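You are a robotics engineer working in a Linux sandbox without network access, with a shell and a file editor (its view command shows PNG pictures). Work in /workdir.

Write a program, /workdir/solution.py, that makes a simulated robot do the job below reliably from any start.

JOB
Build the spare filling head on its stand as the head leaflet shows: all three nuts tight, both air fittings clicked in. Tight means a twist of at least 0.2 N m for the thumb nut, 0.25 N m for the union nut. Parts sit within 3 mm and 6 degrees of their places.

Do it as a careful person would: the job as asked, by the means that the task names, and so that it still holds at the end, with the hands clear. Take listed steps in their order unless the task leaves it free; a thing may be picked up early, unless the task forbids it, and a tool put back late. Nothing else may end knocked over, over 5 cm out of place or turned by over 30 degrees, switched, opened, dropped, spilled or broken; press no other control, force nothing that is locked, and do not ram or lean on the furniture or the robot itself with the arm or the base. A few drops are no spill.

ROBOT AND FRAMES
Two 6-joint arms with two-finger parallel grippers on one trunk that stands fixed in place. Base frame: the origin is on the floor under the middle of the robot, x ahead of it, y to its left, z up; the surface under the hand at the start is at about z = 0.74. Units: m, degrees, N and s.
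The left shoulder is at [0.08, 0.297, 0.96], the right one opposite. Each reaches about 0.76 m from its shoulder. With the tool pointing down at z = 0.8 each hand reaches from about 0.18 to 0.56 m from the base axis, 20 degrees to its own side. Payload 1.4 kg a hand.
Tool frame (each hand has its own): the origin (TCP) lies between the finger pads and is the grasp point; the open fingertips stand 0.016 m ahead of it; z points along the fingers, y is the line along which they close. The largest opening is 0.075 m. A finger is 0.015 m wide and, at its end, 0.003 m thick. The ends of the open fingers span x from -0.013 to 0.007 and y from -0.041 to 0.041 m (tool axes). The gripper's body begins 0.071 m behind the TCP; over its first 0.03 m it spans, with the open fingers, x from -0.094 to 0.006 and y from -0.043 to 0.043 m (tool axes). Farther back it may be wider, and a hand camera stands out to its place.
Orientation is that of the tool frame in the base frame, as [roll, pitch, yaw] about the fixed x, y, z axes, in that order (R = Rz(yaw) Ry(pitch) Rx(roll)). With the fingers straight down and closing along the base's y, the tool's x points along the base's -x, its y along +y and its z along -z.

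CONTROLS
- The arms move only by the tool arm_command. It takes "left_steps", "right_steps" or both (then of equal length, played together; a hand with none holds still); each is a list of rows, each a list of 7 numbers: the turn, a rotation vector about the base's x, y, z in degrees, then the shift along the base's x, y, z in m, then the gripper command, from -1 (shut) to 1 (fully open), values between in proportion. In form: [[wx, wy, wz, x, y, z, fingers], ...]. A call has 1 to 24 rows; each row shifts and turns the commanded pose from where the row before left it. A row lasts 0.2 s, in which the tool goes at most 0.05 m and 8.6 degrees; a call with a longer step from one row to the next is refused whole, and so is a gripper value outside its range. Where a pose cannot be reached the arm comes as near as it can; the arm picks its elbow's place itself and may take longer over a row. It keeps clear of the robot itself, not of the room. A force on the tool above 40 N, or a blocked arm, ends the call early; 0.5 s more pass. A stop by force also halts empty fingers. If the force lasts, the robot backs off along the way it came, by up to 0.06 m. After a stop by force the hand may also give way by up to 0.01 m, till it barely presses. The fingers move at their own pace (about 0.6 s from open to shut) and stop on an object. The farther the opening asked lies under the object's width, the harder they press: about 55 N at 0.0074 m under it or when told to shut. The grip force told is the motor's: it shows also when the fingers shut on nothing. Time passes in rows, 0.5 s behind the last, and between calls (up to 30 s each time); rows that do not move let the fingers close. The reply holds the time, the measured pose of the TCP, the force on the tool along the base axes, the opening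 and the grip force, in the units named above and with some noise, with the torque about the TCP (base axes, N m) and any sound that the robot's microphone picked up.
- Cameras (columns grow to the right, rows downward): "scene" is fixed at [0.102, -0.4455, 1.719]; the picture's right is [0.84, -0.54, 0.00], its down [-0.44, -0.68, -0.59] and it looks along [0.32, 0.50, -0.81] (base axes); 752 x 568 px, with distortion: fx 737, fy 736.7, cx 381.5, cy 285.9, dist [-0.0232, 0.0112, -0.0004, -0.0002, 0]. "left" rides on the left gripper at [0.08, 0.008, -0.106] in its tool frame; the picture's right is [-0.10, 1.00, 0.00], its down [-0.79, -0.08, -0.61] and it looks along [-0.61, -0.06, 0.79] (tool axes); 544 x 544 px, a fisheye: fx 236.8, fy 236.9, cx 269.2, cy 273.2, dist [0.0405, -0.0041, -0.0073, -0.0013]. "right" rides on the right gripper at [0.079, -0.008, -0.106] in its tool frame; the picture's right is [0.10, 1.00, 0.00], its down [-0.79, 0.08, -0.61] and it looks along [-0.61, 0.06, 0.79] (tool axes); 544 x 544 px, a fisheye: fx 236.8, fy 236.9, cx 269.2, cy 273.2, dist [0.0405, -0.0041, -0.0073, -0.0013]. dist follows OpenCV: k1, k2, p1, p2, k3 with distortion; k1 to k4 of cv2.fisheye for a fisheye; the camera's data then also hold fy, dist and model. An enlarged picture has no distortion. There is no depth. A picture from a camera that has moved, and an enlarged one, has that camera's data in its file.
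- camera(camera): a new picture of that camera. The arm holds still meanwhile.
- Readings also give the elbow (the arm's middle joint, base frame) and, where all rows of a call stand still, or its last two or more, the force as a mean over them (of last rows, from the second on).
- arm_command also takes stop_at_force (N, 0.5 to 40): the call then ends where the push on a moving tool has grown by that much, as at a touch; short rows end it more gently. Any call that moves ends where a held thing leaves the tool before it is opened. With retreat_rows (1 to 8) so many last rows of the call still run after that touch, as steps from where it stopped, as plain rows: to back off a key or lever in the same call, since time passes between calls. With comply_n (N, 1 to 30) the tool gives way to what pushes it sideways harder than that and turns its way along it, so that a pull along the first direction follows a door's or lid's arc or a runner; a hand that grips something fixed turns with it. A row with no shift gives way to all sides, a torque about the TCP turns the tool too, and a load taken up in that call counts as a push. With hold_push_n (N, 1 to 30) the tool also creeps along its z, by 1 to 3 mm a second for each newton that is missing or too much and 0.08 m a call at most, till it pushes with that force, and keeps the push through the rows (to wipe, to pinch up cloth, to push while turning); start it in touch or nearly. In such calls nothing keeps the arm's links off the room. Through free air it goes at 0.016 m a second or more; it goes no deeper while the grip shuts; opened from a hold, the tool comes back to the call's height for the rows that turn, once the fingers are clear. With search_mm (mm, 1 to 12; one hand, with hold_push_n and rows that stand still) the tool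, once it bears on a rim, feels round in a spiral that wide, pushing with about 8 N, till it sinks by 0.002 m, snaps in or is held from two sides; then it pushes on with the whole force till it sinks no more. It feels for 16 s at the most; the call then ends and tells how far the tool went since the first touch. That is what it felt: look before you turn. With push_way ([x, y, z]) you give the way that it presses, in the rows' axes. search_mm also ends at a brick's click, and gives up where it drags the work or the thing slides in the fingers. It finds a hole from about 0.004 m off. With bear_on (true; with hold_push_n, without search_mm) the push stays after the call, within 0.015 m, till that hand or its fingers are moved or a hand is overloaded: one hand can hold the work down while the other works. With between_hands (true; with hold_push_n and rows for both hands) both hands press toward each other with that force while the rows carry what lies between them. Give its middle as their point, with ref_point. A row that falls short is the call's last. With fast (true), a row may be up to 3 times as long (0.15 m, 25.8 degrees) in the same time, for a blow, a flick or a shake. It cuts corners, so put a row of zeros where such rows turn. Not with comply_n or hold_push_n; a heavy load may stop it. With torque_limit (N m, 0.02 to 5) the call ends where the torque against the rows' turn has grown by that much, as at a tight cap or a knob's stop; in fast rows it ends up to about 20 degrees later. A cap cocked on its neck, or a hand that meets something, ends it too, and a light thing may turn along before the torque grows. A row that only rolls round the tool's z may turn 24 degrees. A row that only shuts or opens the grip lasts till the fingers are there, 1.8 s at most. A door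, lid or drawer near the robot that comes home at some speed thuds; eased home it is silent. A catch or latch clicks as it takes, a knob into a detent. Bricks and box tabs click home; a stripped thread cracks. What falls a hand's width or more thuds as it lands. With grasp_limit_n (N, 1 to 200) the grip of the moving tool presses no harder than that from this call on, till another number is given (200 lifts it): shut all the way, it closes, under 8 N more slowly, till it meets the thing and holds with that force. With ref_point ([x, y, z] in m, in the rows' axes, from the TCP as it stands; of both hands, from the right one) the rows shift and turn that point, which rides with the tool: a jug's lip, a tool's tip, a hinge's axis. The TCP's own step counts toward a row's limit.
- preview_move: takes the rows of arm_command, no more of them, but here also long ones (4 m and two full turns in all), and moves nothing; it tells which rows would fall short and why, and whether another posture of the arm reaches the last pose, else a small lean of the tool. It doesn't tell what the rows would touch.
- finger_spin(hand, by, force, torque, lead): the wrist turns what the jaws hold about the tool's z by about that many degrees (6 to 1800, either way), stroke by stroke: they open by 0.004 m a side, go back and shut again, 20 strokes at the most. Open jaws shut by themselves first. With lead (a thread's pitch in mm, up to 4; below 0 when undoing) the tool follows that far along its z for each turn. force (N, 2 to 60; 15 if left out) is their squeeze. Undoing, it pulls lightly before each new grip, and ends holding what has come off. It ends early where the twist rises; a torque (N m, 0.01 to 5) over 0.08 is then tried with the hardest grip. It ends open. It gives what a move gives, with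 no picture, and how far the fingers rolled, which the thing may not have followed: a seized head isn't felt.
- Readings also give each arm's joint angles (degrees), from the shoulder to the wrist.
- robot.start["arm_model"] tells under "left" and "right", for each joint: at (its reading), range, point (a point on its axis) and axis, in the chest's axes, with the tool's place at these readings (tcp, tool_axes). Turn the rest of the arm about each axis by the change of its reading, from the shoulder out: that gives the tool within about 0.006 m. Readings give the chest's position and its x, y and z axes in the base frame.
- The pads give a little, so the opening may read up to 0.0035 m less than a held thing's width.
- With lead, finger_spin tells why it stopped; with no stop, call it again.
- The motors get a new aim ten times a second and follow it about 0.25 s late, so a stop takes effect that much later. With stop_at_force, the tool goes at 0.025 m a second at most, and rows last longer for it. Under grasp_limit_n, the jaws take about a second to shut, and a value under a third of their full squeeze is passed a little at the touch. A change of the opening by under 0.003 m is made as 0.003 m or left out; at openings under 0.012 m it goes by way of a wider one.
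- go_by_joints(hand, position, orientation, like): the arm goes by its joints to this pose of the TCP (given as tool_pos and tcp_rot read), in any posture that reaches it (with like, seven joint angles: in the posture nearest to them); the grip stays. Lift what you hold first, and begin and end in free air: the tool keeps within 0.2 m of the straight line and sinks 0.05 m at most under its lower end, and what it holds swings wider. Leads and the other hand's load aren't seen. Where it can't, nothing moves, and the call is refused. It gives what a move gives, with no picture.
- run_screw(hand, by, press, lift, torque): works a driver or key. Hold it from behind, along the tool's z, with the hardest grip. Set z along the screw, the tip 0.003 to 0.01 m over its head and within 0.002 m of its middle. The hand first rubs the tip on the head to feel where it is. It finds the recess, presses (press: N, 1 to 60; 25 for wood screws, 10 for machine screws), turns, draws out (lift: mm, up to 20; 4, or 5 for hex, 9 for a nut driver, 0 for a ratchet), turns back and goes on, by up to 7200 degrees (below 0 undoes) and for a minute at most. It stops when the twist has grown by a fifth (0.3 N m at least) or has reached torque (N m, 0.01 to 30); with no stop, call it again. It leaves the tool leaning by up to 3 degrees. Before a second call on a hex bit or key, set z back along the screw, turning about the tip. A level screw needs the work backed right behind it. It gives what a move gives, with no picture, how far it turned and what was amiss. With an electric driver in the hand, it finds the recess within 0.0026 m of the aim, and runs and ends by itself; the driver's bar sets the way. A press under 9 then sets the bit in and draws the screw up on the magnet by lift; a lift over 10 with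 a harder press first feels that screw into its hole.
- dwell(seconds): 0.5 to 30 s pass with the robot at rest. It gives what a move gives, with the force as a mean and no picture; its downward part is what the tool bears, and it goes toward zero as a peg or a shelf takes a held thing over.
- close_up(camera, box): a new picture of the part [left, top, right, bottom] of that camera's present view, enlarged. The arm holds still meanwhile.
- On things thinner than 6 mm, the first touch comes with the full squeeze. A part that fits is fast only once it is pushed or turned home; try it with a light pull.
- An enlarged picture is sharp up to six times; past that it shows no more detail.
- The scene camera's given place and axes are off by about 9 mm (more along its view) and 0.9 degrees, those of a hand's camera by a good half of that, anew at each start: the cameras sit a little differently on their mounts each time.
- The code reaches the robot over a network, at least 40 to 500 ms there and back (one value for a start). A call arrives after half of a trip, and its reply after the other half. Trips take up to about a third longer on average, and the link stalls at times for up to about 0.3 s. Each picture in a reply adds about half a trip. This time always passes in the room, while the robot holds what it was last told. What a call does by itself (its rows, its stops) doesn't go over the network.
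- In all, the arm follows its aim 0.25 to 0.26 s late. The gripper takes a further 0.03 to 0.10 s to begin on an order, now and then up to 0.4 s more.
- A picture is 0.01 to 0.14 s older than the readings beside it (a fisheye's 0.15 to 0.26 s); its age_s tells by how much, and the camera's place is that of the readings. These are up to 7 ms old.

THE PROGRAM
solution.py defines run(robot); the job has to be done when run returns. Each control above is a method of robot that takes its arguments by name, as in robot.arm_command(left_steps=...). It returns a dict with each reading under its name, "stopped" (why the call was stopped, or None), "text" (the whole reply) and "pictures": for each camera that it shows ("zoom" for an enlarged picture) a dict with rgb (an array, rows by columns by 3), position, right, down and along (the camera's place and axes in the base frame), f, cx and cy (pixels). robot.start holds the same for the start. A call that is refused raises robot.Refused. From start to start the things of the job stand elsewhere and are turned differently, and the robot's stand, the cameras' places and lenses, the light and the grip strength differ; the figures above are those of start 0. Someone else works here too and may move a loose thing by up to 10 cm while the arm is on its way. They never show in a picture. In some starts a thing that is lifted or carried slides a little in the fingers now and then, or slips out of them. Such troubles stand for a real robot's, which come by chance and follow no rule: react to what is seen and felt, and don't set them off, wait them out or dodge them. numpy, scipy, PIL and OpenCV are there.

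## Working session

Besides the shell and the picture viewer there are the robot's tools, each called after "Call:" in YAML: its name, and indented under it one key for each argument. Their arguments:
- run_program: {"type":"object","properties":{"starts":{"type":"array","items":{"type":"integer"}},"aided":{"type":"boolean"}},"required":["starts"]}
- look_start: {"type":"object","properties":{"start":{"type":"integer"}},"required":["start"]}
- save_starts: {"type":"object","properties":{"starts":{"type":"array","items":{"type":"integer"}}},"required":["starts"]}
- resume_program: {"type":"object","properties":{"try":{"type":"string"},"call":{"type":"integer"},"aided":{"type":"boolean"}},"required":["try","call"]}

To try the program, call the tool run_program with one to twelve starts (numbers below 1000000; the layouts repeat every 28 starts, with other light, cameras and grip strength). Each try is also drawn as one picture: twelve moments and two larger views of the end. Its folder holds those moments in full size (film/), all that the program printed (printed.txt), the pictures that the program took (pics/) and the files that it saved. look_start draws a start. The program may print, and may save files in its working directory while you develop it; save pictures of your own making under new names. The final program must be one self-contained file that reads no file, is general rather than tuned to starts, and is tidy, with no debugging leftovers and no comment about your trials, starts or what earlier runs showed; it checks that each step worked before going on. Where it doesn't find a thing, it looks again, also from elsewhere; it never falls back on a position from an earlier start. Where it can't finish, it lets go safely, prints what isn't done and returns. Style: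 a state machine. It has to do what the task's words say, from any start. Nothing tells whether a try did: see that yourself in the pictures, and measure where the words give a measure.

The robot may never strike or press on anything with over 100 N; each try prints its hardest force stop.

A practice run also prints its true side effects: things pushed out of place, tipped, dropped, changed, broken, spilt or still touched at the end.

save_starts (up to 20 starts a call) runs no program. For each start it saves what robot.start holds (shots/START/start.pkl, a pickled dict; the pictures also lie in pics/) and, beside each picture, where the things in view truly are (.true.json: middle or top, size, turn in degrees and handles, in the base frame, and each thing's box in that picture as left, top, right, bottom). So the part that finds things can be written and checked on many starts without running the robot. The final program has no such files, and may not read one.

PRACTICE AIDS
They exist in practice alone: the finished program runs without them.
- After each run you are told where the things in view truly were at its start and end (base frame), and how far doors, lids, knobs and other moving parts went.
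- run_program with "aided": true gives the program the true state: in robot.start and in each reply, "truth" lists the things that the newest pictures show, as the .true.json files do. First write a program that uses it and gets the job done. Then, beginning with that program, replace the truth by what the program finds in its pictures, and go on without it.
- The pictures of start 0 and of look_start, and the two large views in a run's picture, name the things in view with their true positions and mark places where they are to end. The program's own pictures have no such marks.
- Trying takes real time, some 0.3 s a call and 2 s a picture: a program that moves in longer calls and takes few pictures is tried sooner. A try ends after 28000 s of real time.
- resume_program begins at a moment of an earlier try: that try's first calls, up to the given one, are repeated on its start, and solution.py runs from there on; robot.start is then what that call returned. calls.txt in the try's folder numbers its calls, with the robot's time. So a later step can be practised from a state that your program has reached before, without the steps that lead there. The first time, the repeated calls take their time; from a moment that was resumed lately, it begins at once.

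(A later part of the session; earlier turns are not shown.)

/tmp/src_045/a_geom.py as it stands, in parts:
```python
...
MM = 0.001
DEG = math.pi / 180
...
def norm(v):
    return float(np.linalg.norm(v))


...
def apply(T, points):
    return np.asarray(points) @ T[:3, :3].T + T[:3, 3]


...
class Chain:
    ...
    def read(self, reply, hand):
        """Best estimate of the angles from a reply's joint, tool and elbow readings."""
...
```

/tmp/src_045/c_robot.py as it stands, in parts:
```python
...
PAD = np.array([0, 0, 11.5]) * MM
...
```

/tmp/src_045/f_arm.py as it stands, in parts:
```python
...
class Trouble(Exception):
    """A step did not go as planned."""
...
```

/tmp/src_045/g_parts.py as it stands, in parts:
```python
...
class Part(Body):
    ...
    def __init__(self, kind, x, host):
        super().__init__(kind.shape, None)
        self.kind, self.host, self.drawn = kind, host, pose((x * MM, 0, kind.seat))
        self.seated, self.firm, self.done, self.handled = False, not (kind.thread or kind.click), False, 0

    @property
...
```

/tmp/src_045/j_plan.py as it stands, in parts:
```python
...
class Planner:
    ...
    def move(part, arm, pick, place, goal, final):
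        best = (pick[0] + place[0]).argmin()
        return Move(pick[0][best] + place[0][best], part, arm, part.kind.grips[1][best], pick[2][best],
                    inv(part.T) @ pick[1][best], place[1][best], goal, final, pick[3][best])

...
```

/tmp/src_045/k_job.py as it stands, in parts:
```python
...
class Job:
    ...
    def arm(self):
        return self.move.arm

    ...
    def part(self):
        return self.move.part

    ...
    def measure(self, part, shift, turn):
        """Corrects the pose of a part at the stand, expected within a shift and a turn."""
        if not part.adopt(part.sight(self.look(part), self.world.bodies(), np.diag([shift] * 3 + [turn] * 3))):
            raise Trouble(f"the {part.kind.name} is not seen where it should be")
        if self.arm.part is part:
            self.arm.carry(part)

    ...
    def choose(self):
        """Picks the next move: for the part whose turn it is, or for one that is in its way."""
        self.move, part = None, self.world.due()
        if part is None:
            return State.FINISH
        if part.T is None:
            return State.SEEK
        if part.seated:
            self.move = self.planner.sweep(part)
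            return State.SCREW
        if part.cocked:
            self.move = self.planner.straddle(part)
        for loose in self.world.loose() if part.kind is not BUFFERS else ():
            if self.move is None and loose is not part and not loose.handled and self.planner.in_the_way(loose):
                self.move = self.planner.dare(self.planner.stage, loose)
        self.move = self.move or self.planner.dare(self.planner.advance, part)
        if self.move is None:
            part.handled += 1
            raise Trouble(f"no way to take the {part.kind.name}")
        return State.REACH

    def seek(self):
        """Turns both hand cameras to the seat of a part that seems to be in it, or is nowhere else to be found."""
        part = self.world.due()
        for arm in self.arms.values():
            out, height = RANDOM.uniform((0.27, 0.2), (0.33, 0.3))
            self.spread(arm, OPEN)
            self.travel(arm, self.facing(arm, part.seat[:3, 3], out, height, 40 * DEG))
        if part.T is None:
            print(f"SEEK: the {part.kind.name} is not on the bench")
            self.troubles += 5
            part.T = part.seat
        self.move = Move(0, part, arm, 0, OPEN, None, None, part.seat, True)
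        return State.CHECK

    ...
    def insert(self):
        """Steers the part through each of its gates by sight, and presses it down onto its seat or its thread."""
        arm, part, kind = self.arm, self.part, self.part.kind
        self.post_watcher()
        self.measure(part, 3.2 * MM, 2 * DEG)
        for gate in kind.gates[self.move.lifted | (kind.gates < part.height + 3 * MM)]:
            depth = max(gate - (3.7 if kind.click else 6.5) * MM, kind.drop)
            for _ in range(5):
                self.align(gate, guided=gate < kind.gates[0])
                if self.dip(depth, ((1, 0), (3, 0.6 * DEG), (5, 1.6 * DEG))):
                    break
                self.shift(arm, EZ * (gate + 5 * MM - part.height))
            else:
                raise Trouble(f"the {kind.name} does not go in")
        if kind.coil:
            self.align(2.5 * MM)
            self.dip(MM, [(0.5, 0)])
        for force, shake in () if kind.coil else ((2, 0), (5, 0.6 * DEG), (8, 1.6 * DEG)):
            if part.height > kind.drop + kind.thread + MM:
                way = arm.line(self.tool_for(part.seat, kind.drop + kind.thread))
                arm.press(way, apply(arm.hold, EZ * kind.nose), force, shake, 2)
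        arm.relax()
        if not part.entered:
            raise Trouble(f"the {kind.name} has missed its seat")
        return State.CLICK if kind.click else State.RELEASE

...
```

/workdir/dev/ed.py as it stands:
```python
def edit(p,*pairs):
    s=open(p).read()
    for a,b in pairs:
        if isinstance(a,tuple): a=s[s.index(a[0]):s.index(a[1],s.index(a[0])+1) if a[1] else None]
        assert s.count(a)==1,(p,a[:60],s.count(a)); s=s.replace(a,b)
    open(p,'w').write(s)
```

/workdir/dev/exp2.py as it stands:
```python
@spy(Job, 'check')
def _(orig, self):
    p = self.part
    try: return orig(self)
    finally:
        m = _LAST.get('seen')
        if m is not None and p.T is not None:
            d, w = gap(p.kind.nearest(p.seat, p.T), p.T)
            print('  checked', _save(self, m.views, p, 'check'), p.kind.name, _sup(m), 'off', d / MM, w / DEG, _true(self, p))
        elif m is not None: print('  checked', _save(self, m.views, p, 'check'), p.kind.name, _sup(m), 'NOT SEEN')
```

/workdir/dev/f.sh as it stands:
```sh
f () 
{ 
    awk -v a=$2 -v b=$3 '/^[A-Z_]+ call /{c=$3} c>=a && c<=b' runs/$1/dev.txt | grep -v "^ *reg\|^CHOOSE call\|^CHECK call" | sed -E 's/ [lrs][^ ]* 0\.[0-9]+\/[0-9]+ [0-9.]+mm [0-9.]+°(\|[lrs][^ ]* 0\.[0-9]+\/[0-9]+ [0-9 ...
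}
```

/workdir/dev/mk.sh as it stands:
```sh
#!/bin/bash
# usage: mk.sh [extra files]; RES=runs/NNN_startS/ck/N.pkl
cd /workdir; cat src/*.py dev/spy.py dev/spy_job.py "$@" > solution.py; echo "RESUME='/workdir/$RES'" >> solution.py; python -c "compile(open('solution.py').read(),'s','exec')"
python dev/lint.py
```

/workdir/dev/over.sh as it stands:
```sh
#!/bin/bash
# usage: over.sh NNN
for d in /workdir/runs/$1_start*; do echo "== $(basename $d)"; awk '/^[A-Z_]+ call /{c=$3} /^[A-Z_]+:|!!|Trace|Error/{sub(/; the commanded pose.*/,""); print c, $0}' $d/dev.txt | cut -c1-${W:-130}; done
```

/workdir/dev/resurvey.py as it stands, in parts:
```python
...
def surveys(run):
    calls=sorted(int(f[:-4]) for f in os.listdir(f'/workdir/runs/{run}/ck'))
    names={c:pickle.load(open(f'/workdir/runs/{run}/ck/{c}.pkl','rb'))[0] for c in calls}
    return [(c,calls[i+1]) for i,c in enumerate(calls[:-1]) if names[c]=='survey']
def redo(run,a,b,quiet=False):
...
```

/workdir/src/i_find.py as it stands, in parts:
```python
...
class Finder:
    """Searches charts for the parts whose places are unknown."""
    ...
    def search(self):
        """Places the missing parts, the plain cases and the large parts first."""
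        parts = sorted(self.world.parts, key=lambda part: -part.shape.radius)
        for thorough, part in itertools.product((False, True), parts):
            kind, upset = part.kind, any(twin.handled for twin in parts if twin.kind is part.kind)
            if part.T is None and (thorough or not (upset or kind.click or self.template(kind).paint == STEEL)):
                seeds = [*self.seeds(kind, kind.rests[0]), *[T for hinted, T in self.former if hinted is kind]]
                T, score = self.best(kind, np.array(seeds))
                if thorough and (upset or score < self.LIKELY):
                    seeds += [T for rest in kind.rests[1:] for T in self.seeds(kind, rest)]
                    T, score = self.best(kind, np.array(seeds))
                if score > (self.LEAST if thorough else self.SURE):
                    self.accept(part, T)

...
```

```bash
cd /workdir; python - <<'E'
exec(open('/workdir/dev/ed.py').read())
edit('src/i_find.py',("if score > (self.LEAST if thorough else self.SURE):","if score > (self.LEAST - 0.06 * min(part.missed, 2) if thorough else self.SURE):"))
edit('src/g_parts.py',("""        self.seated, self.firm, self.done, self.handled = False, not (kind.thread or kind.click), False, 0
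""","""        self.seated, self.firm, self.done = False, not (kind.thread or kind.click), False
        self.handled = self.missed = 0
"""))
edit('src/k_job.py',("""            part.handled += 1
            raise Trouble(f"no way to take""","""            part.handled += 1
            self.finder.refuted.append((part.kind, part.T))
            raise Trouble(f"no way to take"""),
("""            self.troubles += 5
            part.T = part.seat
""","""            self.troubles += 3
            part.T, part.missed = part.seat, part.missed + 1
"""),
("""        self.measure(part, 3.2 * MM, 2 * DEG)
""","""        self.measure(part, 3.2 * MM, 2 * DEG)
        if kind.click and self.move.lifted and norm(apply(arm.hold @ self.move.grip, PAD) - PAD) > 6.2 * MM:
            raise Trouble(f"the {kind.name} has slid in the fingers")
"""))
E
cat > /tmp/t59.py <<'E'
import sys; sys.argv=['x']
exec(open('/workdir/dev/resurvey.py').read().split("if __name__")[0])
Finder.LEAST=0.2
for a,b in surveys('045_start59')[3:6]: redo('045_start59',a,b)
E
python /tmp/t59.py | tr '|' '\n' | grep "nut\|MISS"
```

```text
 nut 62(6.7) [183, -13, 17] 
 nut 30(1.0) [-49, 79, 12] MOVED 150 
 fitting 54(7.0) [188, -140, 7] MISSING []
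 nut 60(6.7) [182, -13, 17] 
 nut 32(0.8) [-49, 82, 10] MOVED 145 
 fitting 51(6.6) [187, -140, 7] MISSING []
 nut 62(6.7) [182, -13, 17] 
 nut 29(0.9) [-50, 79, 12] MOVED 150 
 fitting 53(7.0) [188, -140, 7] MISSING []
```

```bash
cd /workdir; dev/mk.sh dev/exp2.py; awk 'length>120{print FILENAME": "FNR}' src/*.py
```

```text
(no output)
```

Call:
run_program:
  starts: [87,61,62,63,64,65,66,67]

```text
start 87: the program ran to its end; ended at 2372 s after 1296 calls; force stops 0; side effects: none; picture: runs/046_start87/film.png
truly, at the start (base frame, m): drip dish middle [0.406, -0.171, 0.749], turned 102.0 degrees; buffer middle [0.382, 0.273, 0.746], turned 81.0 degrees; buffer middle [0.351, -0.083, 0.746], turned 70.0 degrees; carrier plate middle [0.247, 0.159, 0.748], turned -89.0 degrees; valve body middle [0.541, -0.265, 0.779], turned 11.0 degrees; nozzle liner middle [0.645, 0.401, 0.791], turned -176.0 degrees; valve stem middle [0.567, 0.078, 0.789], turned -77.0 degrees; valve spring middle [0.385, 0.0, 0.753], turned -174.0 degrees; valve gasket middle [0.305, -0.17, 0.75], turned -90.0 degrees; air cylinder middle [0.543, -0.085, 0.764], turned 99.0 degrees; cap gripper middle [0.528, 0.287, 0.78], turned 114.0 degrees; photo eye middle [0.326, 0.266, 0.763], turned -176.0 degrees; thumb nut middle [0.546, 0.168, 0.75], turned -167.0 degrees; thumb nut middle [0.41, -0.282, 0.75], turned -107.0 degrees; union nut middle [0.451, -0.063, 0.757], turned -82.0 degrees; blue air fitting middle [0.369, 0.076, 0.748], turned -21.0 degrees
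truly, at the end (base frame, m): drip dish middle [0.465, 0.085, 0.757], turned 89.0 degrees; buffer middle [0.465, 0.005, 0.824], turned 54.0 degrees; buffer middle [0.466, 0.234, 0.824], turned 107.0 degrees; carrier plate middle [0.465, 0.12, 0.838], turned -90.0 degrees; valve body middle [0.465, 0.085, 0.824], turned 90.0 degrees; air cylinder middle [0.465, 0.085, 0.893], turned 123.0 degrees; cap gripper middle [0.465, 0.156, 0.822], turned 90.0 degrees; photo eye middle [0.465, 0.2, 0.843], turned 131.0 degrees; thumb nut middle [0.465, 0.005, 0.85], turned -99.0 degrees; thumb nut middle [0.465, 0.235, 0.85], turned -47.0 degrees; union nut middle [0.465, 0.085, 0.871], turned -104.0 degrees; blue air fitting middle [0.465, 0.085, 0.923], turned -124.0 degrees; black air fitting middle [0.465, 0.156, 0.868], turned -146.0 degrees; tap plunger middle [0.325, -0.465, 0.758], turned -90.0 degrees; tap body middle [0.325, -0.537, 0.774], turned 0.0 degrees; tap plunger middle [0.395, -0.465, 0.758], turned -90.0 degrees
done 17 troubles 0 cpu 276 MB 395

start 61: the program ran to its end; ended at 4238 s after 2622 calls; force stops 0; side effects: head blue fitting on the floor; picture: runs/046_start61/film.png
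truly, at the start (base frame, m): drip dish middle [0.755, -0.233, 0.749], turned -78.0 degrees; buffer middle [0.398, 0.483, 0.746], turned 99.0 degrees; buffer middle [0.44, -0.147, 0.746], turned -40.0 degrees; carrier plate middle [0.297, 0.119, 0.748], turned 88.0 degrees; valve body middle [0.518, -0.063, 0.779], turned 124.0 degrees; nozzle liner middle [0.717, 0.499, 0.791], turned -65.0 degrees; valve stem middle [0.363, 0.295, 0.789], turned -54.0 degrees; valve spring middle [0.447, -0.228, 0.753], turned 75.0 degrees; valve gasket middle [0.355, -0.17, 0.75], turned -90.0 degrees; air cylinder middle [0.369, -0.267, 0.764], turned -114.0 degrees; cap gripper middle [0.43, 0.17, 0.78], turned -6.0 degrees; photo eye middle [0.541, 0.485, 0.763], turned -175.0 degrees; thumb nut middle [0.442, 0.094, 0.75], turned -120.0 degrees; thumb nut middle [0.534, -0.295, 0.75], turned -35.0 degrees; union nut middle [0.395, 0.004, 0.757], turned -58.0 degrees; blue air fitting middle [0.62, 0.443, 0.748], turned 125.0 degrees
truly, at the end (base frame, m): drip dish middle [0.514, 0.086, 0.757], turned -90.0 degrees; carrier plate middle [0.515, 0.119, 0.838], turned -90.0 degrees; valve body middle [0.515, 0.084, 0.824], turned 89.0 degrees; air cylinder middle [0.515, 0.084, 0.893], turned -84.0 degrees; cap gripper middle [0.515, 0.156, 0.822], turned 90.0 degrees; photo eye middle [0.515, 0.2, 0.843], turned 101.0 degrees; thumb nut middle [0.515, 0.005, 0.85], turned -146.0 degrees; thumb nut middle [0.515, 0.235, 0.85], turned 55.0 degrees; union nut middle [0.515, 0.084, 0.871], turned -60.0 degrees; black air fitting middle [0.515, 0.156, 0.868], turned -167.0 degrees; tap plunger middle [0.375, -0.465, 0.758], turned -90.0 degrees; tap body middle [0.375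, -0.537, 0.774], turned 0.0 degrees
done 16 troubles 42 cpu 541 MB 421

start 62: the program ran to its end; ended at 2455 s after 1303 calls; force stops 0; side effects: none; picture: runs/046_start62/film.png
truly, at the start (base frame, m): drip dish middle [0.586, -0.404, 0.749], turned 4.0 degrees; buffer middle [0.45, -0.267, 0.746], turned -121.0 degrees; buffer middle [0.604, 0.027, 0.746], turned 175.0 degrees; carrier plate middle [0.312, -0.039, 0.748], turned -85.0 degrees; valve body middle [0.689, -0.333, 0.779], turned -9.0 degrees; nozzle liner middle [0.314, 0.333, 0.791], turned -127.0 degrees; valve stem middle [0.559, 0.334, 0.789], turned 94.0 degrees; valve spring middle [0.465, -0.482, 0.753], turned 23.0 degrees; valve gasket middle [0.355, -0.32, 0.75], turned -90.0 degrees; air cylinder middle [0.419, -0.197, 0.764], turned 124.0 degrees; cap gripper middle [0.288, 0.171, 0.78], turned -172.0 degrees; photo eye middle [0.573, -0.033, 0.763], turned -35.0 degrees; thumb nut middle [0.345, -0.239, 0.75], turned 0.0 degrees; thumb nut middle [0.417, -0.106, 0.75], turned 40.0 degrees; union nut middle [0.583, -0.268, 0.757], turned -178.0 degrees; blue air fitting middle [0.405, 0.014, 0.748], turned 176.0 degrees
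truly, at the end (base frame, m): drip dish middle [0.514, -0.065, 0.757], turned 90.0 degrees; carrier plate middle [0.515, -0.031, 0.838], turned -90.0 degrees; valve body middle [0.515, -0.066, 0.824], turned 89.0 degrees; air cylinder middle [0.515, -0.066, 0.893], turned 132.0 degrees; cap gripper middle [0.516, 0.005, 0.822], turned 90.0 degrees; photo eye middle [0.515, 0.049, 0.843], turned -57.0 degrees; thumb nut middle [0.515, -0.145, 0.85], turned 12.0 degrees; thumb nut middle [0.515, 0.085, 0.85], turned 61.0 degrees; union nut middle [0.515, -0.066, 0.871], turned -152.0 degrees; blue air fitting middle [0.515, -0.066, 0.923], turned 78.0 degrees; black air fitting middle [0.516, 0.005, 0.868], turned 149.0 degrees; tap plunger middle [0.375, -0.615, 0.758], turned -90.0 degrees
done 17 troubles 1 cpu 218 MB 377

start 63: the program ran to its end; ended at 2675 s after 1368 calls; force stops 0; side effects: none; picture: runs/046_start63/film.png
truly, at the start (base frame, m): drip dish middle [0.476, -0.222, 0.749], turned 39.0 degrees; buffer middle [0.345, 0.453, 0.746], turned 12.0 degrees; buffer middle [0.368, 0.134, 0.746], turned 177.0 degrees; carrier plate middle [0.267, 0.088, 0.748], turned -97.0 degrees; valve body middle [0.594, -0.263, 0.779], turned -75.0 degrees; nozzle liner middle [0.456, 0.426, 0.791], turned 126.0 degrees; valve stem middle [0.29, 0.426, 0.789], turned -73.0 degrees; valve spring middle [0.395, 0.002, 0.753], turned -57.0 degrees; valve gasket middle [0.305, -0.22, 0.75], turned -90.0 degrees; air cylinder middle [0.514, -0.397, 0.764], turned -88.0 degrees; cap gripper middle [0.56, 0.209, 0.78], turned 18.0 degrees; photo eye middle [0.403, 0.179, 0.763], turned 158.0 degrees; thumb nut middle [0.402, 0.08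, 0.75], turned -105.0 degrees; thumb nut middle [0.549, 0.004, 0.75], turned -163.0 degrees; union nut middle [0.287, -0.13, 0.757], turned -142.0 degrees; blue air fitting middle [0.421, 0.305, 0.755], turned -56.0 degrees
truly, at the end (base frame, m): drip dish middle [0.465, 0.035, 0.757], turned 90.0 degrees; buffer middle [0.465, 0.185, 0.824], turned -169.0 degrees; carrier plate middle [0.465, 0.07, 0.838], turned -90.0 degrees; valve body middle [0.465, 0.035, 0.824], turned -91.0 degrees; nozzle liner middle [0.466, 0.035, 0.824], turned 70.0 degrees; air cylinder middle [0.465, 0.035, 0.893], turned -40.0 degrees; cap gripper middle [0.465, 0.106, 0.822], turned -90.0 degrees; photo eye middle [0.466, 0.15, 0.843], turned 101.0 degrees; thumb nut middle [0.465, -0.045, 0.85], turned -142.0 degrees; thumb nut middle [0.465, 0.185, 0.85], turned -129.0 degrees; union nut middle [0.465, 0.035, 0.871], turned -128.0 degrees; blue air fitting middle [0.465, 0.035, 0.923], turned -72.0 degrees; black air fitting middle [0.465, 0.106, 0.868], turned -140.0 degrees; tap plunger middle [0.325, -0.515, 0.758], turned -90.0 degrees; tap body middle [0.325, -0.587, 0.774], turned 0.0 degrees; tap plunger middle [0.395, -0.515, 0.758], turned -90.0 degrees
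done 17 troubles 2 cpu 304 MB 385

start 64: the program ran to its end; ended at 2784 s after 1533 calls; force stops 0; side effects: none; picture: runs/046_start64/film.png
truly, at the start (base frame, m): drip dish middle [0.463, -0.292, 0.749], turned 163.0 degrees; buffer middle [0.37, 0.473, 0.746], turned 81.0 degrees; buffer middle [0.399, -0.099, 0.746], turned 70.0 degrees; carrier plate middle [0.302, 0.119, 0.748], turned -92.0 degrees; valve body middle [0.549, -0.183, 0.779], turned 84.0 degrees; nozzle liner middle [0.483, 0.192, 0.799], turned 51.0 degrees; valve stem middle [0.298, 0.322, 0.789], turned 29.0 degrees; valve spring middle [0.47, -0.101, 0.753], turned 79.0 degrees; valve gasket middle [0.352, -0.173, 0.75], turned -100.0 degrees; air cylinder middle [0.376, -0.269, 0.764], turned -3.0 degrees; cap gripper middle [0.387, 0.134, 0.78], turned -145.0 degrees; photo eye middle [0.349, 0.514, 0.763], turned -149.0 degrees; thumb nut middle [0.472, -0.031, 0.75], turned 54.0 degrees; thumb nut middle [0.5, 0.269, 0.75], turned 119.0 degrees; union nut middle [0.569, -0.077, 0.757], turned 165.0 degrees; blue air fitting middle [0.647, 0.375, 0.748], turned 80.0 degrees
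truly, at the end (base frame, m): drip dish middle [0.515, 0.084, 0.757], turned -89.0 degrees; buffer middle [0.515, 0.005, 0.824], turned -39.0 degrees; buffer middle [0.515, 0.236, 0.824], turned 142.0 degrees; carrier plate middle [0.514, 0.121, 0.838], turned -90.0 degrees; valve body middle [0.514, 0.086, 0.824], turned 89.0 degrees; nozzle liner middle [0.515, 0.086, 0.824], turned 23.0 degrees; air cylinder middle [0.514, 0.086, 0.893], turned 40.0 degrees; cap gripper middle [0.514, 0.156, 0.822], turned -91.0 degrees; photo eye middle [0.514, 0.201, 0.843], turned 107.0 degrees; thumb nut middle [0.515, 0.235, 0.85], turned 11.0 degrees; thumb nut middle [0.515, 0.005, 0.85], turned 169.0 degrees; union nut middle [0.514, 0.086, 0.871], turned 167.0 degrees; blue air fitting middle [0.405, -0.246, 0.748], turned -109.0 degrees; black air fitting middle [0.305, -0.014, 0.747], turned -41.0 degrees
done 15 troubles 40 cpu 334 MB 414

start 65: the program ran to its end; ended at 2099 s after 1139 calls; force stops 0; side effects: none; picture: runs/046_start65/film.png
truly, at the start (base frame, m): drip dish middle [0.453, -0.392, 0.749], turned -146.0 degrees; buffer middle [0.589, -0.069, 0.746], turned 4.0 degrees; buffer middle [0.296, 0.407, 0.746], turned -114.0 degrees; carrier plate middle [0.309, 0.013, 0.748], turned -83.0 degrees; valve body middle [0.649, -0.417, 0.779], turned -33.0 degrees; nozzle liner middle [0.521, 0.015, 0.799], turned 143.0 degrees; valve stem middle [0.603, 0.149, 0.789], turned -118.0 degrees; valve spring middle [0.592, -0.167, 0.753], turned -70.0 degrees; valve gasket middle [0.355, -0.27, 0.75], turned -90.0 degrees; air cylinder middle [0.562, -0.325, 0.764], turned -2.0 degrees; cap gripper middle [0.325, 0.286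, 0.78], turned -70.0 degrees; photo eye middle [0.456, 0.063, 0.763], turned 158.0 degrees; thumb nut middle [0.412, 0.185, 0.75], turned 156.0 degrees; thumb nut middle [0.526, 0.171, 0.75], turned 9.0 degrees; union nut middle [0.508, -0.234, 0.757], turned -72.0 degrees; blue air fitting middle [0.416, 0.127, 0.748], turned -103.0 degrees
truly, at the end (base frame, m): drip dish middle [0.515, -0.015, 0.757], turned -91.0 degrees; carrier plate middle [0.515, 0.019, 0.838], turned -90.0 degrees; valve body middle [0.515, -0.016, 0.824], turned 89.0 degrees; air cylinder middle [0.515, -0.016, 0.893], turned 37.0 degrees; cap gripper middle [0.515, 0.055, 0.822], turned -90.0 degrees; photo eye middle [0.516, 0.1, 0.843], turned -152.0 degrees; thumb nut middle [0.515, 0.135, 0.85], turned -141.0 degrees; thumb nut middle [0.515, -0.095, 0.85], turned 52.0 degrees; union nut middle [0.515, -0.016, 0.871], turned -68.0 degrees; blue air fitting middle [0.515, -0.016, 0.923], turned 148.0 degrees; black air fitting middle [0.515, 0.055, 0.868], turned 150.0 degrees; tap plunger middle [0.375, -0.565, 0.758], turned -90.0 degrees; tap body middle [0.375, -0.637, 0.774], turned 0.0 degrees
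done 17 troubles 0 cpu 209 MB 393

start 66: the program ran to its end; ended at 2587 s after 1409 calls; force stops 0; side effects: none; picture: runs/046_start66/film.png
truly, at the start (base frame, m): drip dish middle [0.47, -0.422, 0.749], turned -132.0 degrees; buffer middle [0.337, 0.381, 0.746], turned 5.0 degrees; buffer middle [0.442, 0.102, 0.746], turned 91.0 degrees; carrier plate middle [0.326, 0.056, 0.748], turned -96.0 degrees; valve body middle [0.472, -0.201, 0.779], turned 100.0 degrees; nozzle liner middle [0.544, 0.173, 0.791], turned 96.0 degrees; valve stem middle [0.575, 0.026, 0.789], turned 139.0 degrees; valve spring middle [0.408, -0.342, 0.753], turned -68.0 degrees; valve gasket middle [0.355, -0.27, 0.75], turned -90.0 degrees; air cylinder middle [0.56, -0.281, 0.764], turned 89.0 degrees; cap gripper middle [0.737, 0.284, 0.78], turned -100.0 degrees; photo eye middle [0.615, 0.137, 0.763], turned 57.0 degrees; thumb nut middle [0.571, -0.221, 0.75], turned 110.0 degrees; thumb nut middle [0.289, -0.363, 0.75], turned 56.0 degrees; union nut middle [0.326, -0.161, 0.757], turned 167.0 degrees; blue air fitting middle [0.599, 0.242, 0.748], turned 53.0 degrees
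truly, at the end (base frame, m): drip dish middle [0.514, -0.015, 0.757], turned -90.0 degrees; buffer middle [0.515, -0.096, 0.824], turned -71.0 degrees; carrier plate middle [0.515, 0.02, 0.838], turned -90.0 degrees; valve body middle [0.515, -0.015, 0.824], turned 89.0 degrees; nozzle liner middle [0.515, -0.015, 0.824], turned 48.0 degrees; air cylinder middle [0.515, -0.015, 0.893], turned 109.0 degrees; cap gripper middle [0.516, 0.055, 0.822], turned -90.0 degrees; photo eye middle [0.516, 0.099, 0.843], turned 28.0 degrees; thumb nut middle [0.515, 0.135, 0.85], turned 90.0 degrees; thumb nut middle [0.515, -0.095, 0.85], turned 136.0 degrees; union nut middle [0.515, -0.015, 0.871], turned 179.0 degrees; blue air fitting middle [0.515, -0.015, 0.923], turned 81.0 degrees; black air fitting middle [0.516, 0.055, 0.868], turned 179.0 degrees; tap plunger middle [0.375, -0.565, 0.758], turned -90.0 degrees; tap body middle [0.375, -0.637, 0.774], turned 0.0 degrees
done 17 troubles 3 cpu 275 MB 386

start 67: the program ran to its end; ended at 2688 s after 1471 calls; force stops 0; side effects: none; picture: runs/046_start67/film.png
truly, at the start (base frame, m): drip dish middle [0.645, -0.246, 0.749], turned 165.0 degrees; buffer middle [0.312, 0.401, 0.746], turned -99.0 degrees; buffer middle [0.407, 0.085, 0.746], turned 167.0 degrees; carrier plate middle [0.326, 0.165, 0.748], turned -85.0 degrees; valve body middle [0.406, -0.279, 0.779], turned -50.0 degrees; nozzle liner middle [0.606, 0.116, 0.76], turned 65.0 degrees; valve stem middle [0.332, 0.335, 0.789], turned 102.0 degrees; valve spring middle [0.463, 0.005, 0.753], turned 161.0 degrees; valve gasket middle [0.355, -0.12, 0.75], turned -90.0 degrees; air cylinder middle [0.593, -0.156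, 0.764], turned -132.0 degrees; cap gripper middle [0.415, 0.266, 0.78], turned 165.0 degrees; photo eye middle [0.338, 0.538, 0.763], turned 115.0 degrees; thumb nut middle [0.371, -0.002, 0.75], turned 94.0 degrees; thumb nut middle [0.32, -0.216, 0.75], turned -98.0 degrees; union nut middle [0.499, -0.106, 0.757], turned -121.0 degrees; blue air fitting middle [0.506, 0.233, 0.756], turned -110.0 degrees
truly, at the end (base frame, m): drip dish middle [0.515, 0.135, 0.757], turned -89.0 degrees; buffer middle [0.515, 0.055, 0.824], turned -163.0 degrees; carrier plate middle [0.516, 0.17, 0.838], turned -90.0 degrees; valve body middle [0.516, 0.135, 0.824], turned 89.0 degrees; air cylinder middle [0.515, 0.135, 0.893], turned -103.0 degrees; cap gripper middle [0.516, 0.206, 0.822], turned 90.0 degrees; photo eye middle [0.515, 0.25, 0.843], turned 19.0 degrees; thumb nut middle [0.515, 0.285, 0.85], turned 141.0 degrees; thumb nut middle [0.515, 0.055, 0.85], turned -60.0 degrees; union nut middle [0.516, 0.135, 0.871], turned -109.0 degrees; blue air fitting middle [0.515, 0.135, 0.923], turned -169.0 degrees; black air fitting middle [0.516, 0.206, 0.868], turned -42.0 degrees; tap body middle [0.375, -0.487, 0.774], turned 0.0 degrees; tap plunger middle [0.375, -0.415, 0.758], turned -90.0 degrees; tap body middle [0.445, -0.487, 0.774], turned 0.0 degrees; tap plunger middle [0.445, -0.415, 0.758], turned -90.0 degrees
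done 17 troubles 2 cpu 266 MB 429
```

```bash
cd /workdir; W=150 dev/over.sh 046 | awk '{k=$0; sub(/^[0-9]+ /,"",k); n[k]++; if(n[k]<5 || /==/) print}' | head -120
```

```text
== 046_start61
869 CHECK: the valve gasket is 6.4 mm and 17 degrees off
1231    !! 1232 {'heard': 'snap'}
1247    !! 1251 {'stopped': 'stopped in row 8 (left hand): the held thing left the tool
1247    !! 1252 {'heard': 'thud, thud'}
1247 CARRY: the left arm stopped in row 8 (left hand): the held thing left the tool
1359 SEEK: the blue air fitting is not on the bench
1361 CHECK: the blue air fitting is not seen in its place
1473 SEEK: the blue air fitting is not on the bench
1475 CHECK: the blue air fitting is not seen in its place
1534 CHOOSE: no way to take the blue air fitting
1588 CHOOSE: no way to take the blue air fitting
1642 CHOOSE: no way to take the blue air fitting
1699 GRASP: the fingers are 0 mm apart on the blue air fitting
1839 CHOOSE: no way to take the blue air fitting
1943 SEEK: the blue air fitting is not on the bench
1945 CHECK: the blue air fitting is not seen in its place
2055 SEEK: the blue air fitting is not on the bench
2057 CHECK: the blue air fitting is not seen in its place
== 046_start62
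1121    !! 1164 {'heard': 'snap'}
1186    !! 1187 {'stopped': 'stopped in row 8 (right hand): the held thing left the tool
1186 CARRY: the right arm stopped in row 8 (right hand): the held thing left the tool
1289    !! 1294 {'heard': 'snap'}
== 046_start63
236    !! 238 {'stopped': 'stopped in row 14 (right hand): the held thing left the tool
236 CARRY: the right arm stopped in row 14 (right hand): the held thing left the tool
800    !! 808 {'stopped': 'stopped in row 7 (left hand): the held thing left the tool
800 GRASP: the left arm stopped in row 7 (left hand): the held thing left the tool
1296    !! 1297 {'heard': 'snap'}
1357    !! 1358 {'heard': 'snap'}
== 046_start64
721    !! 724 {'stopped': 'stopped in row 6 (right hand): the held thing left the tool
721 CARRY: the right arm stopped in row 6 (right hand): the held thing left the tool
856 REACH: the valve body is not where it seemed to be
945 REACH: the nozzle liner has been moved
1332    !! 1334 {'right hand out of reach, approached as far as the arm can': "row 1 (row 1: the arm can't take that pose from this posture; short by 
1332 RELEASE: the right arm fell short
1529 REACH: no free way for the left arm
1530 SURVEY: no free way for the right arm
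1530 SURVEY: no free way for the right arm
1530 SURVEY: no free way for the right arm
1530 SURVEY: no free way for the right arm
== 046_start65
1056    !! 1065 {'stopped': 'stopped in row 18 (left hand): the arm was blocked
1129    !! 1130 {'heard': 'snap'}
== 046_start66
770 CHECK: the valve stem is 21.0 mm and 1 degrees off
778 GRASP: the fingers are 0 mm apart on the valve stem
833 REACH: the valve spring has been moved
1344    !! 1345 {'heard': 'snap'}
1399    !! 1400 {'heard': 'snap'}
== 046_start67
191 GRASP: the fingers do not get to the black air fitting
1291    !! 1292 {'stopped': 'stopped in row 6 (left hand): the held thing left the tool
1291 CARRY: the left arm stopped in row 6 (left hand): the held thing left the tool
1423    !! 1428 {'heard': 'snap'}
1460    !! 1461 {'heard': 'snap'}
== 046_start87
1203    !! 1204 {'heard': 'snap'}
1286    !! 1287 {'heard': 'snap'}
```

```bash
cd /workdir; . dev/f.sh; f 046_start61 1236 1252 200; echo; f 046_start62 1168 1190 200; echo; f 046_start67 1270 1294 200; echo; f 046_start63 220 240 200; echo;  f 046_start64 705 726 200
```

```text
  checked #117 black air fitting sup 0.54 0.71/235 off [0. 0. 0.] [-0. -0.  0.] 
REACH call 1236 t 2283.7 cpu 195 blue air fitting left stage [ 193. -210.    8.] cost 7.3 tilt 31
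  eye_on #118 True sup 0.74 1.04/293 [-0.63  0.96 -3.36] [-0.5   0.75  0.5 ] 
GRASP call 1240 t 2292.2 cpu 196
   settle left True [ 0.31 -1.01 -2.94] -> [-0.27 -0.45 -0.85] [-0.24  0.14 -0.08] 2.4s
  eye_on #119 True sup 0.78 1.08/250 [ 0.25  0.32 -0.12] [-0.16  0.23 -0.  ] 
   settle left True [-0.02 -0.13 -0.93] -> [-0.02 -0.13 -0.93] [-0.4   0.37 -0.08] 0.0s
   fingers [  0 200] 23.4 58.3
CARRY call 1247 t 2303.9 cpu 196
   !! 1251 {'stopped': 'stopped in row 8 (left hand): the held thing left the tool; the commanded pose is now the measured one', 'heard': 'thud'}
   !! 1252 {'heard': 'thud, thud'}
CARRY: the left arm stopped in row 8 (left hand): the held thing left the tool; the commanded pose is now the measured one

  checked #115 black air fitting sup 0.56 0.69/228 off [0. 0. 0.] [ 0. -0.  0.] 
REACH call 1170 t 2234.8 cpu 196 blue air fitting right final cost 3.4 tilt 50
  eye_on #116 True sup 0.72 0.99/287 [-2.65 -0.35 -0.55] [-0.86  0.07  0.56] 
GRASP call 1176 t 2248.9 cpu 197
   settle right True [-1.38 -0.55 -1.71] -> [-1.08  0.77 -0.63] [-0.08 -0.14 -0.21] 2.4s
  eye_on #117 True sup 0.77 0.89/279 [-0.27 -0.86  0.73] [-0.93  0.07 -0.18] 
   settle right True [-1.38 -0.09  0.23] -> [-0.78 -0.13 -0.9 ] [-0.19 -0.3  -0.13] 4.3s
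   fingers [  0 200] 13.8 49.9
CARRY call 1186 t 2264.8 cpu 197
   !! 1187 {'stopped': 'stopped in row 8 (right hand): the held thing left the tool; the commanded pose is now the measured one', 'heard': 'thud'}
CARRY: the right arm stopped in row 8 (right hand): the held thing left the tool; the commanded pose is now the measured one
RECOVER call 1189 t 2270.0 cpu 197
   fingers [0.03] 33.0 0.1

CARRY call 1272 t 2370.0 cpu 234
SET_DOWN call 1273 t 2372.8 cpu 234
  eye_on #112 True sup 0.82 0.90/204 [-0.92  0.36 -0.29] [ 0.02  0.05 -0.02] 
   press [1.5] [] F [-0.4, -0.8, 8.2] off [  94.79 -211.28 -106.8 ] [-45.96 -78.76   0.  ] 
RELEASE call 1275 t 2375.8 cpu 234
   fingers [0.02] 23.4 0.1
REACH call 1278 t 2380.4 cpu 235 black air fitting left final cost 2.8 tilt 70
  eye_on #113 True sup 0.62 0.85/282 [ 5.24 -2.4   0.6 ] [-0.06 -0.1  -0.1 ] 
GRASP call 1285 t 2397.2 cpu 236
   settle left True [-0.11  0.29 -2.72] -> [ 0.04  0.35 -0.27] [-0.17 -0.05 -0.06] 1.3s
  eye_on #114 True sup 0.68 0.91/391 [0.03 0.04 0.26] [0.2  0.35 0.22] 
   settle left True [0.05 0.37 0.04] -> [0.05 0.37 0.04] [0.03 0.3  0.16] 0.0s
   fingers [  0 200] 11.9 53.9
CARRY call 1291 t 2408.2 cpu 237
   !! 1292 {'stopped': 'stopped in row 6 (left hand): the held thing left the tool; the commanded pose is now the measured one'}
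CARRY: the left arm stopped in row 6 (left hand): the held thing left the tool; the commanded pose is now the measured one
RECOVER call 1294 t 2412.8 cpu 237
   fingers [0.03] 31.1 0.0

CARRY call 236 t 410.6 cpu 58
   !! 238 {'stopped': 'stopped in row 14 (right hand): the held thing left the tool; the commanded pose is now the measured one'}
CARRY: the right arm stopped in row 14 (right hand): the held thing left the tool; the commanded pose is now the measured one
RECOVER call 240 t 420.6 cpu 58
   fingers [0.05] 50.7 0.0

  checked #49 thumb nut sup 0.62 0.96/287 off [ 0.37  0.11 -1.27] [-0.38  0.13  0.  ] 
REACH call 709 t 1336.6 cpu 87 valve body right final cost 0.5 tilt 40
  eye_on #50 True sup 0.51 0.61/438 [-0.68 -0.25 -1.66] [-0.29 -0.31  0.41] 
GRASP call 714 t 1346.7 cpu 88
   settle right True [-0.89  0.17 -1.38] -> [ 0.34 -0.06 -0.89] [-0.61 -0.34 -0.03] 2.4s
  eye_on #51 True sup 0.54 0.64/438 [-0.76  0.35  0.72] [-0.43  0.01 -0.05] 
   settle right True [-0.41  0.54 -0.18] -> [-0.41  0.54 -0.18] [-1.04 -0.33 -0.09] 0.0s
   fingers [  0 200] 48.2 59.3
CARRY call 721 t 1359.0 cpu 89
   !! 724 {'stopped': 'stopped in row 6 (right hand): the held thing left the tool; the commanded pose is now the measured one'}
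CARRY: the right arm stopped in row 6 (right hand): the held thing left the tool; the commanded pose is now the measured one
RECOVER call 726 t 1371.2 cpu 89
   fingers [0.07] 67.2 0.0
```

```bash
cd /workdir; . dev/f.sh; f 046_start64 1270 1531 260 | head -70
```

```text
RELEASE call 1288 t 2305.8 cpu 300
   fingers [0.05] 51.2 0.0
  checked #96 air cylinder sup 0.56 0.72/729 off [ 0.4  -0.35 -0.64] [-0.12  0.01  0.  ] 
REACH call 1293 t 2310.9 cpu 301 union nut right final cost 0.8 tilt 45
  eye_on #97 True sup 0.71 0.77/374 [ 0.63 -1.   -1.52] [-0.19  0.08 -0.02] 
GRASP call 1297 t 2317.1 cpu 302
   settle right True [-0.48 -1.38 -2.84] -> [-0.18  0.22 -0.68] [-0.6  -0.19  0.03] 1.2s
  eye_on #98 True sup 0.73 0.80/350 [-1.61 -0.33 -0.96] [0.42 0.11 0.  ] 
   settle right True [-1.77 -0.17 -1.64] -> [ 0.01  0.88 -0.64] [-0.7   0.08  0.25] 7.2s
   fingers [  0 200] 58.6 58.6
CARRY call 1308 t 2334.8 cpu 302
INSERT call 1309 t 2339.1 cpu 303
  measure #99 sup 0.56 0.74/1091 moved [-1.37  2.47 -0.65] [ 0.24 -0.74  0.7 ] off [-3.93  2.49 80.17] [ 1.01 -0.05  0.  ] 
   settle right True [-0.78 -0.98 -1.69] -> [ 0.32  0.05 -0.8 ] [ 0.04 -0.56 -0.45] 8.1s
  measure #100 sup 0.54 0.70/984 moved [ 0.21 -0.66 -0.15] [-0.23  0.08  0.04] off [-0.39 -0.85 39.06] [-0.28  0.64  0.  ] 
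   settle right True [-0.12  0.93 -0.66] -> [-0.14 -0.1  -0.92] [-0.08 -0.48 -0.22] 4.8s
  measure #101 sup 0.57 0.73/988 moved [ 0.22 -0.11  0.21] [-0.12 -0.01  0.02] off [-0.07  0.22 39.52] [-0.04  0.47  0.  ] 
   press [1] [0.] F [-4.4, -2.5, -0.3] off [ 0.33 -0.69 27.64] [-0.83 -0.33 -0.  ] 
   press [2] [0.] F [-0.6, -1.2, 3.9] off [-1.19 -0.29  2.45] [ 0.38 -0.37  0.  ] 
RELEASE call 1332 t 2368.3 cpu 306
   !! 1334 {'right hand out of reach, approached as far as the arm can': "row 1 (row 1: the arm can't take that pose from this posture; short by 0.0 m and 3.0 degrees)"}
RELEASE: the right arm fell short
RECOVER call 1336 t 2372.8 cpu 306
SEEK call 1339 t 2387.6 cpu 306
  checked #102 union nut sup 0.50 0.65/896 off [ 0.01 -0.41  3.98] [-0.33 -0.26  0.  ] 
SCREW call 1345 t 2398.2 cpu 308
   stroke l 0.07 12/12 M 0.07 
   fingers [ 0.   17.53] 58.8 18.4
   stroke l 0.14 12/12 M 0.14 
   fingers [0.07] 74.8 0.1
   fingers [ 0.   17.53] 58.8 17.6
   stroke l 0.12 12/12 M 0.12 
   fingers [0.07] 74.8 0.0
   fingers [ 0.   17.53] 58.8 18.9
   stroke l 0.13 12/12 M 0.13 
   fingers [0.07] 74.8 0.1
   fingers [ 0.   17.53] 58.8 12.5
   stroke l 0.11 12/12 M 0.11 
   fingers [0.07] 74.8 0.1
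   fingers [ 0.   17.53] 58.8 18.6
   stroke l 0.12 12/12 M 0.12 
   fingers [0.07] 74.8 0.0
   fingers [ 0.   17.53] 58.6 17.5
   stroke l 0.14 12/12 M 0.14 
   fingers [0.07] 74.6 0.2
   fingers [ 0.   17.53] 58.8 12.7
   stroke l 0.12 12/12 M 0.12 
   fingers [0.07] 74.8 0.1
   fingers [ 0.   17.53] 58.6 19.4
   stroke l 0.10 12/12 M 0.1 
   fingers [0.07] 74.6 0.0
   fingers [ 0.   17.53] 58.8 11.7
   stroke l 0.14 12/12 M 0.14 
   fingers [0.07] 74.8 0.0
   fingers [ 0.   17.53] 58.8 10.8
   stroke l 0.29 12/12 M 0.29 
   fingers [0.07] 74.8 0.0
   fingers [ 0.   27.79] 58.8 29.7
   stroke l 0.66 5/5 M 0.66 
   fingers [0.07] 74.6 0.1
   fingers [ 0.   27.79] 58.8 23.4
   stroke l 0.70 5/5 M 0.7 
   fingers [0.07] 74.6 0.0
  checked #103 union nut sup 0.50 0.65/737 off [-0.06 -0.8  -0.38] [-0.77  0.03 -0.  ] 
REACH call 1412 t 2581.4 cpu 310 photo eye left final cost 0.2 tilt 20
  eye_on #104 True sup 0.80 1.07/250 [-0.18 -1.81  2.65] [-0.51  0.42 -0.01] 
GRASP call 1418 t 2597.6 cpu 311
   settle left True [ 1.34 -0.97 -2.2 ] -> [ 0.32  0.12 -1.09] [ 0.24 -0.01 -0.03] 2.4s
  eye_on #105 True sup 0.79 0.99/254 [-0.27  0.36 -0.49] [ 0.03 -0.03 -0.  ] 
   settle left True [ 0.04  0.47 -1.58] -> [0.77 0.6  0.19] [ 0.18  0.12 -0.17] 2.8s
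```

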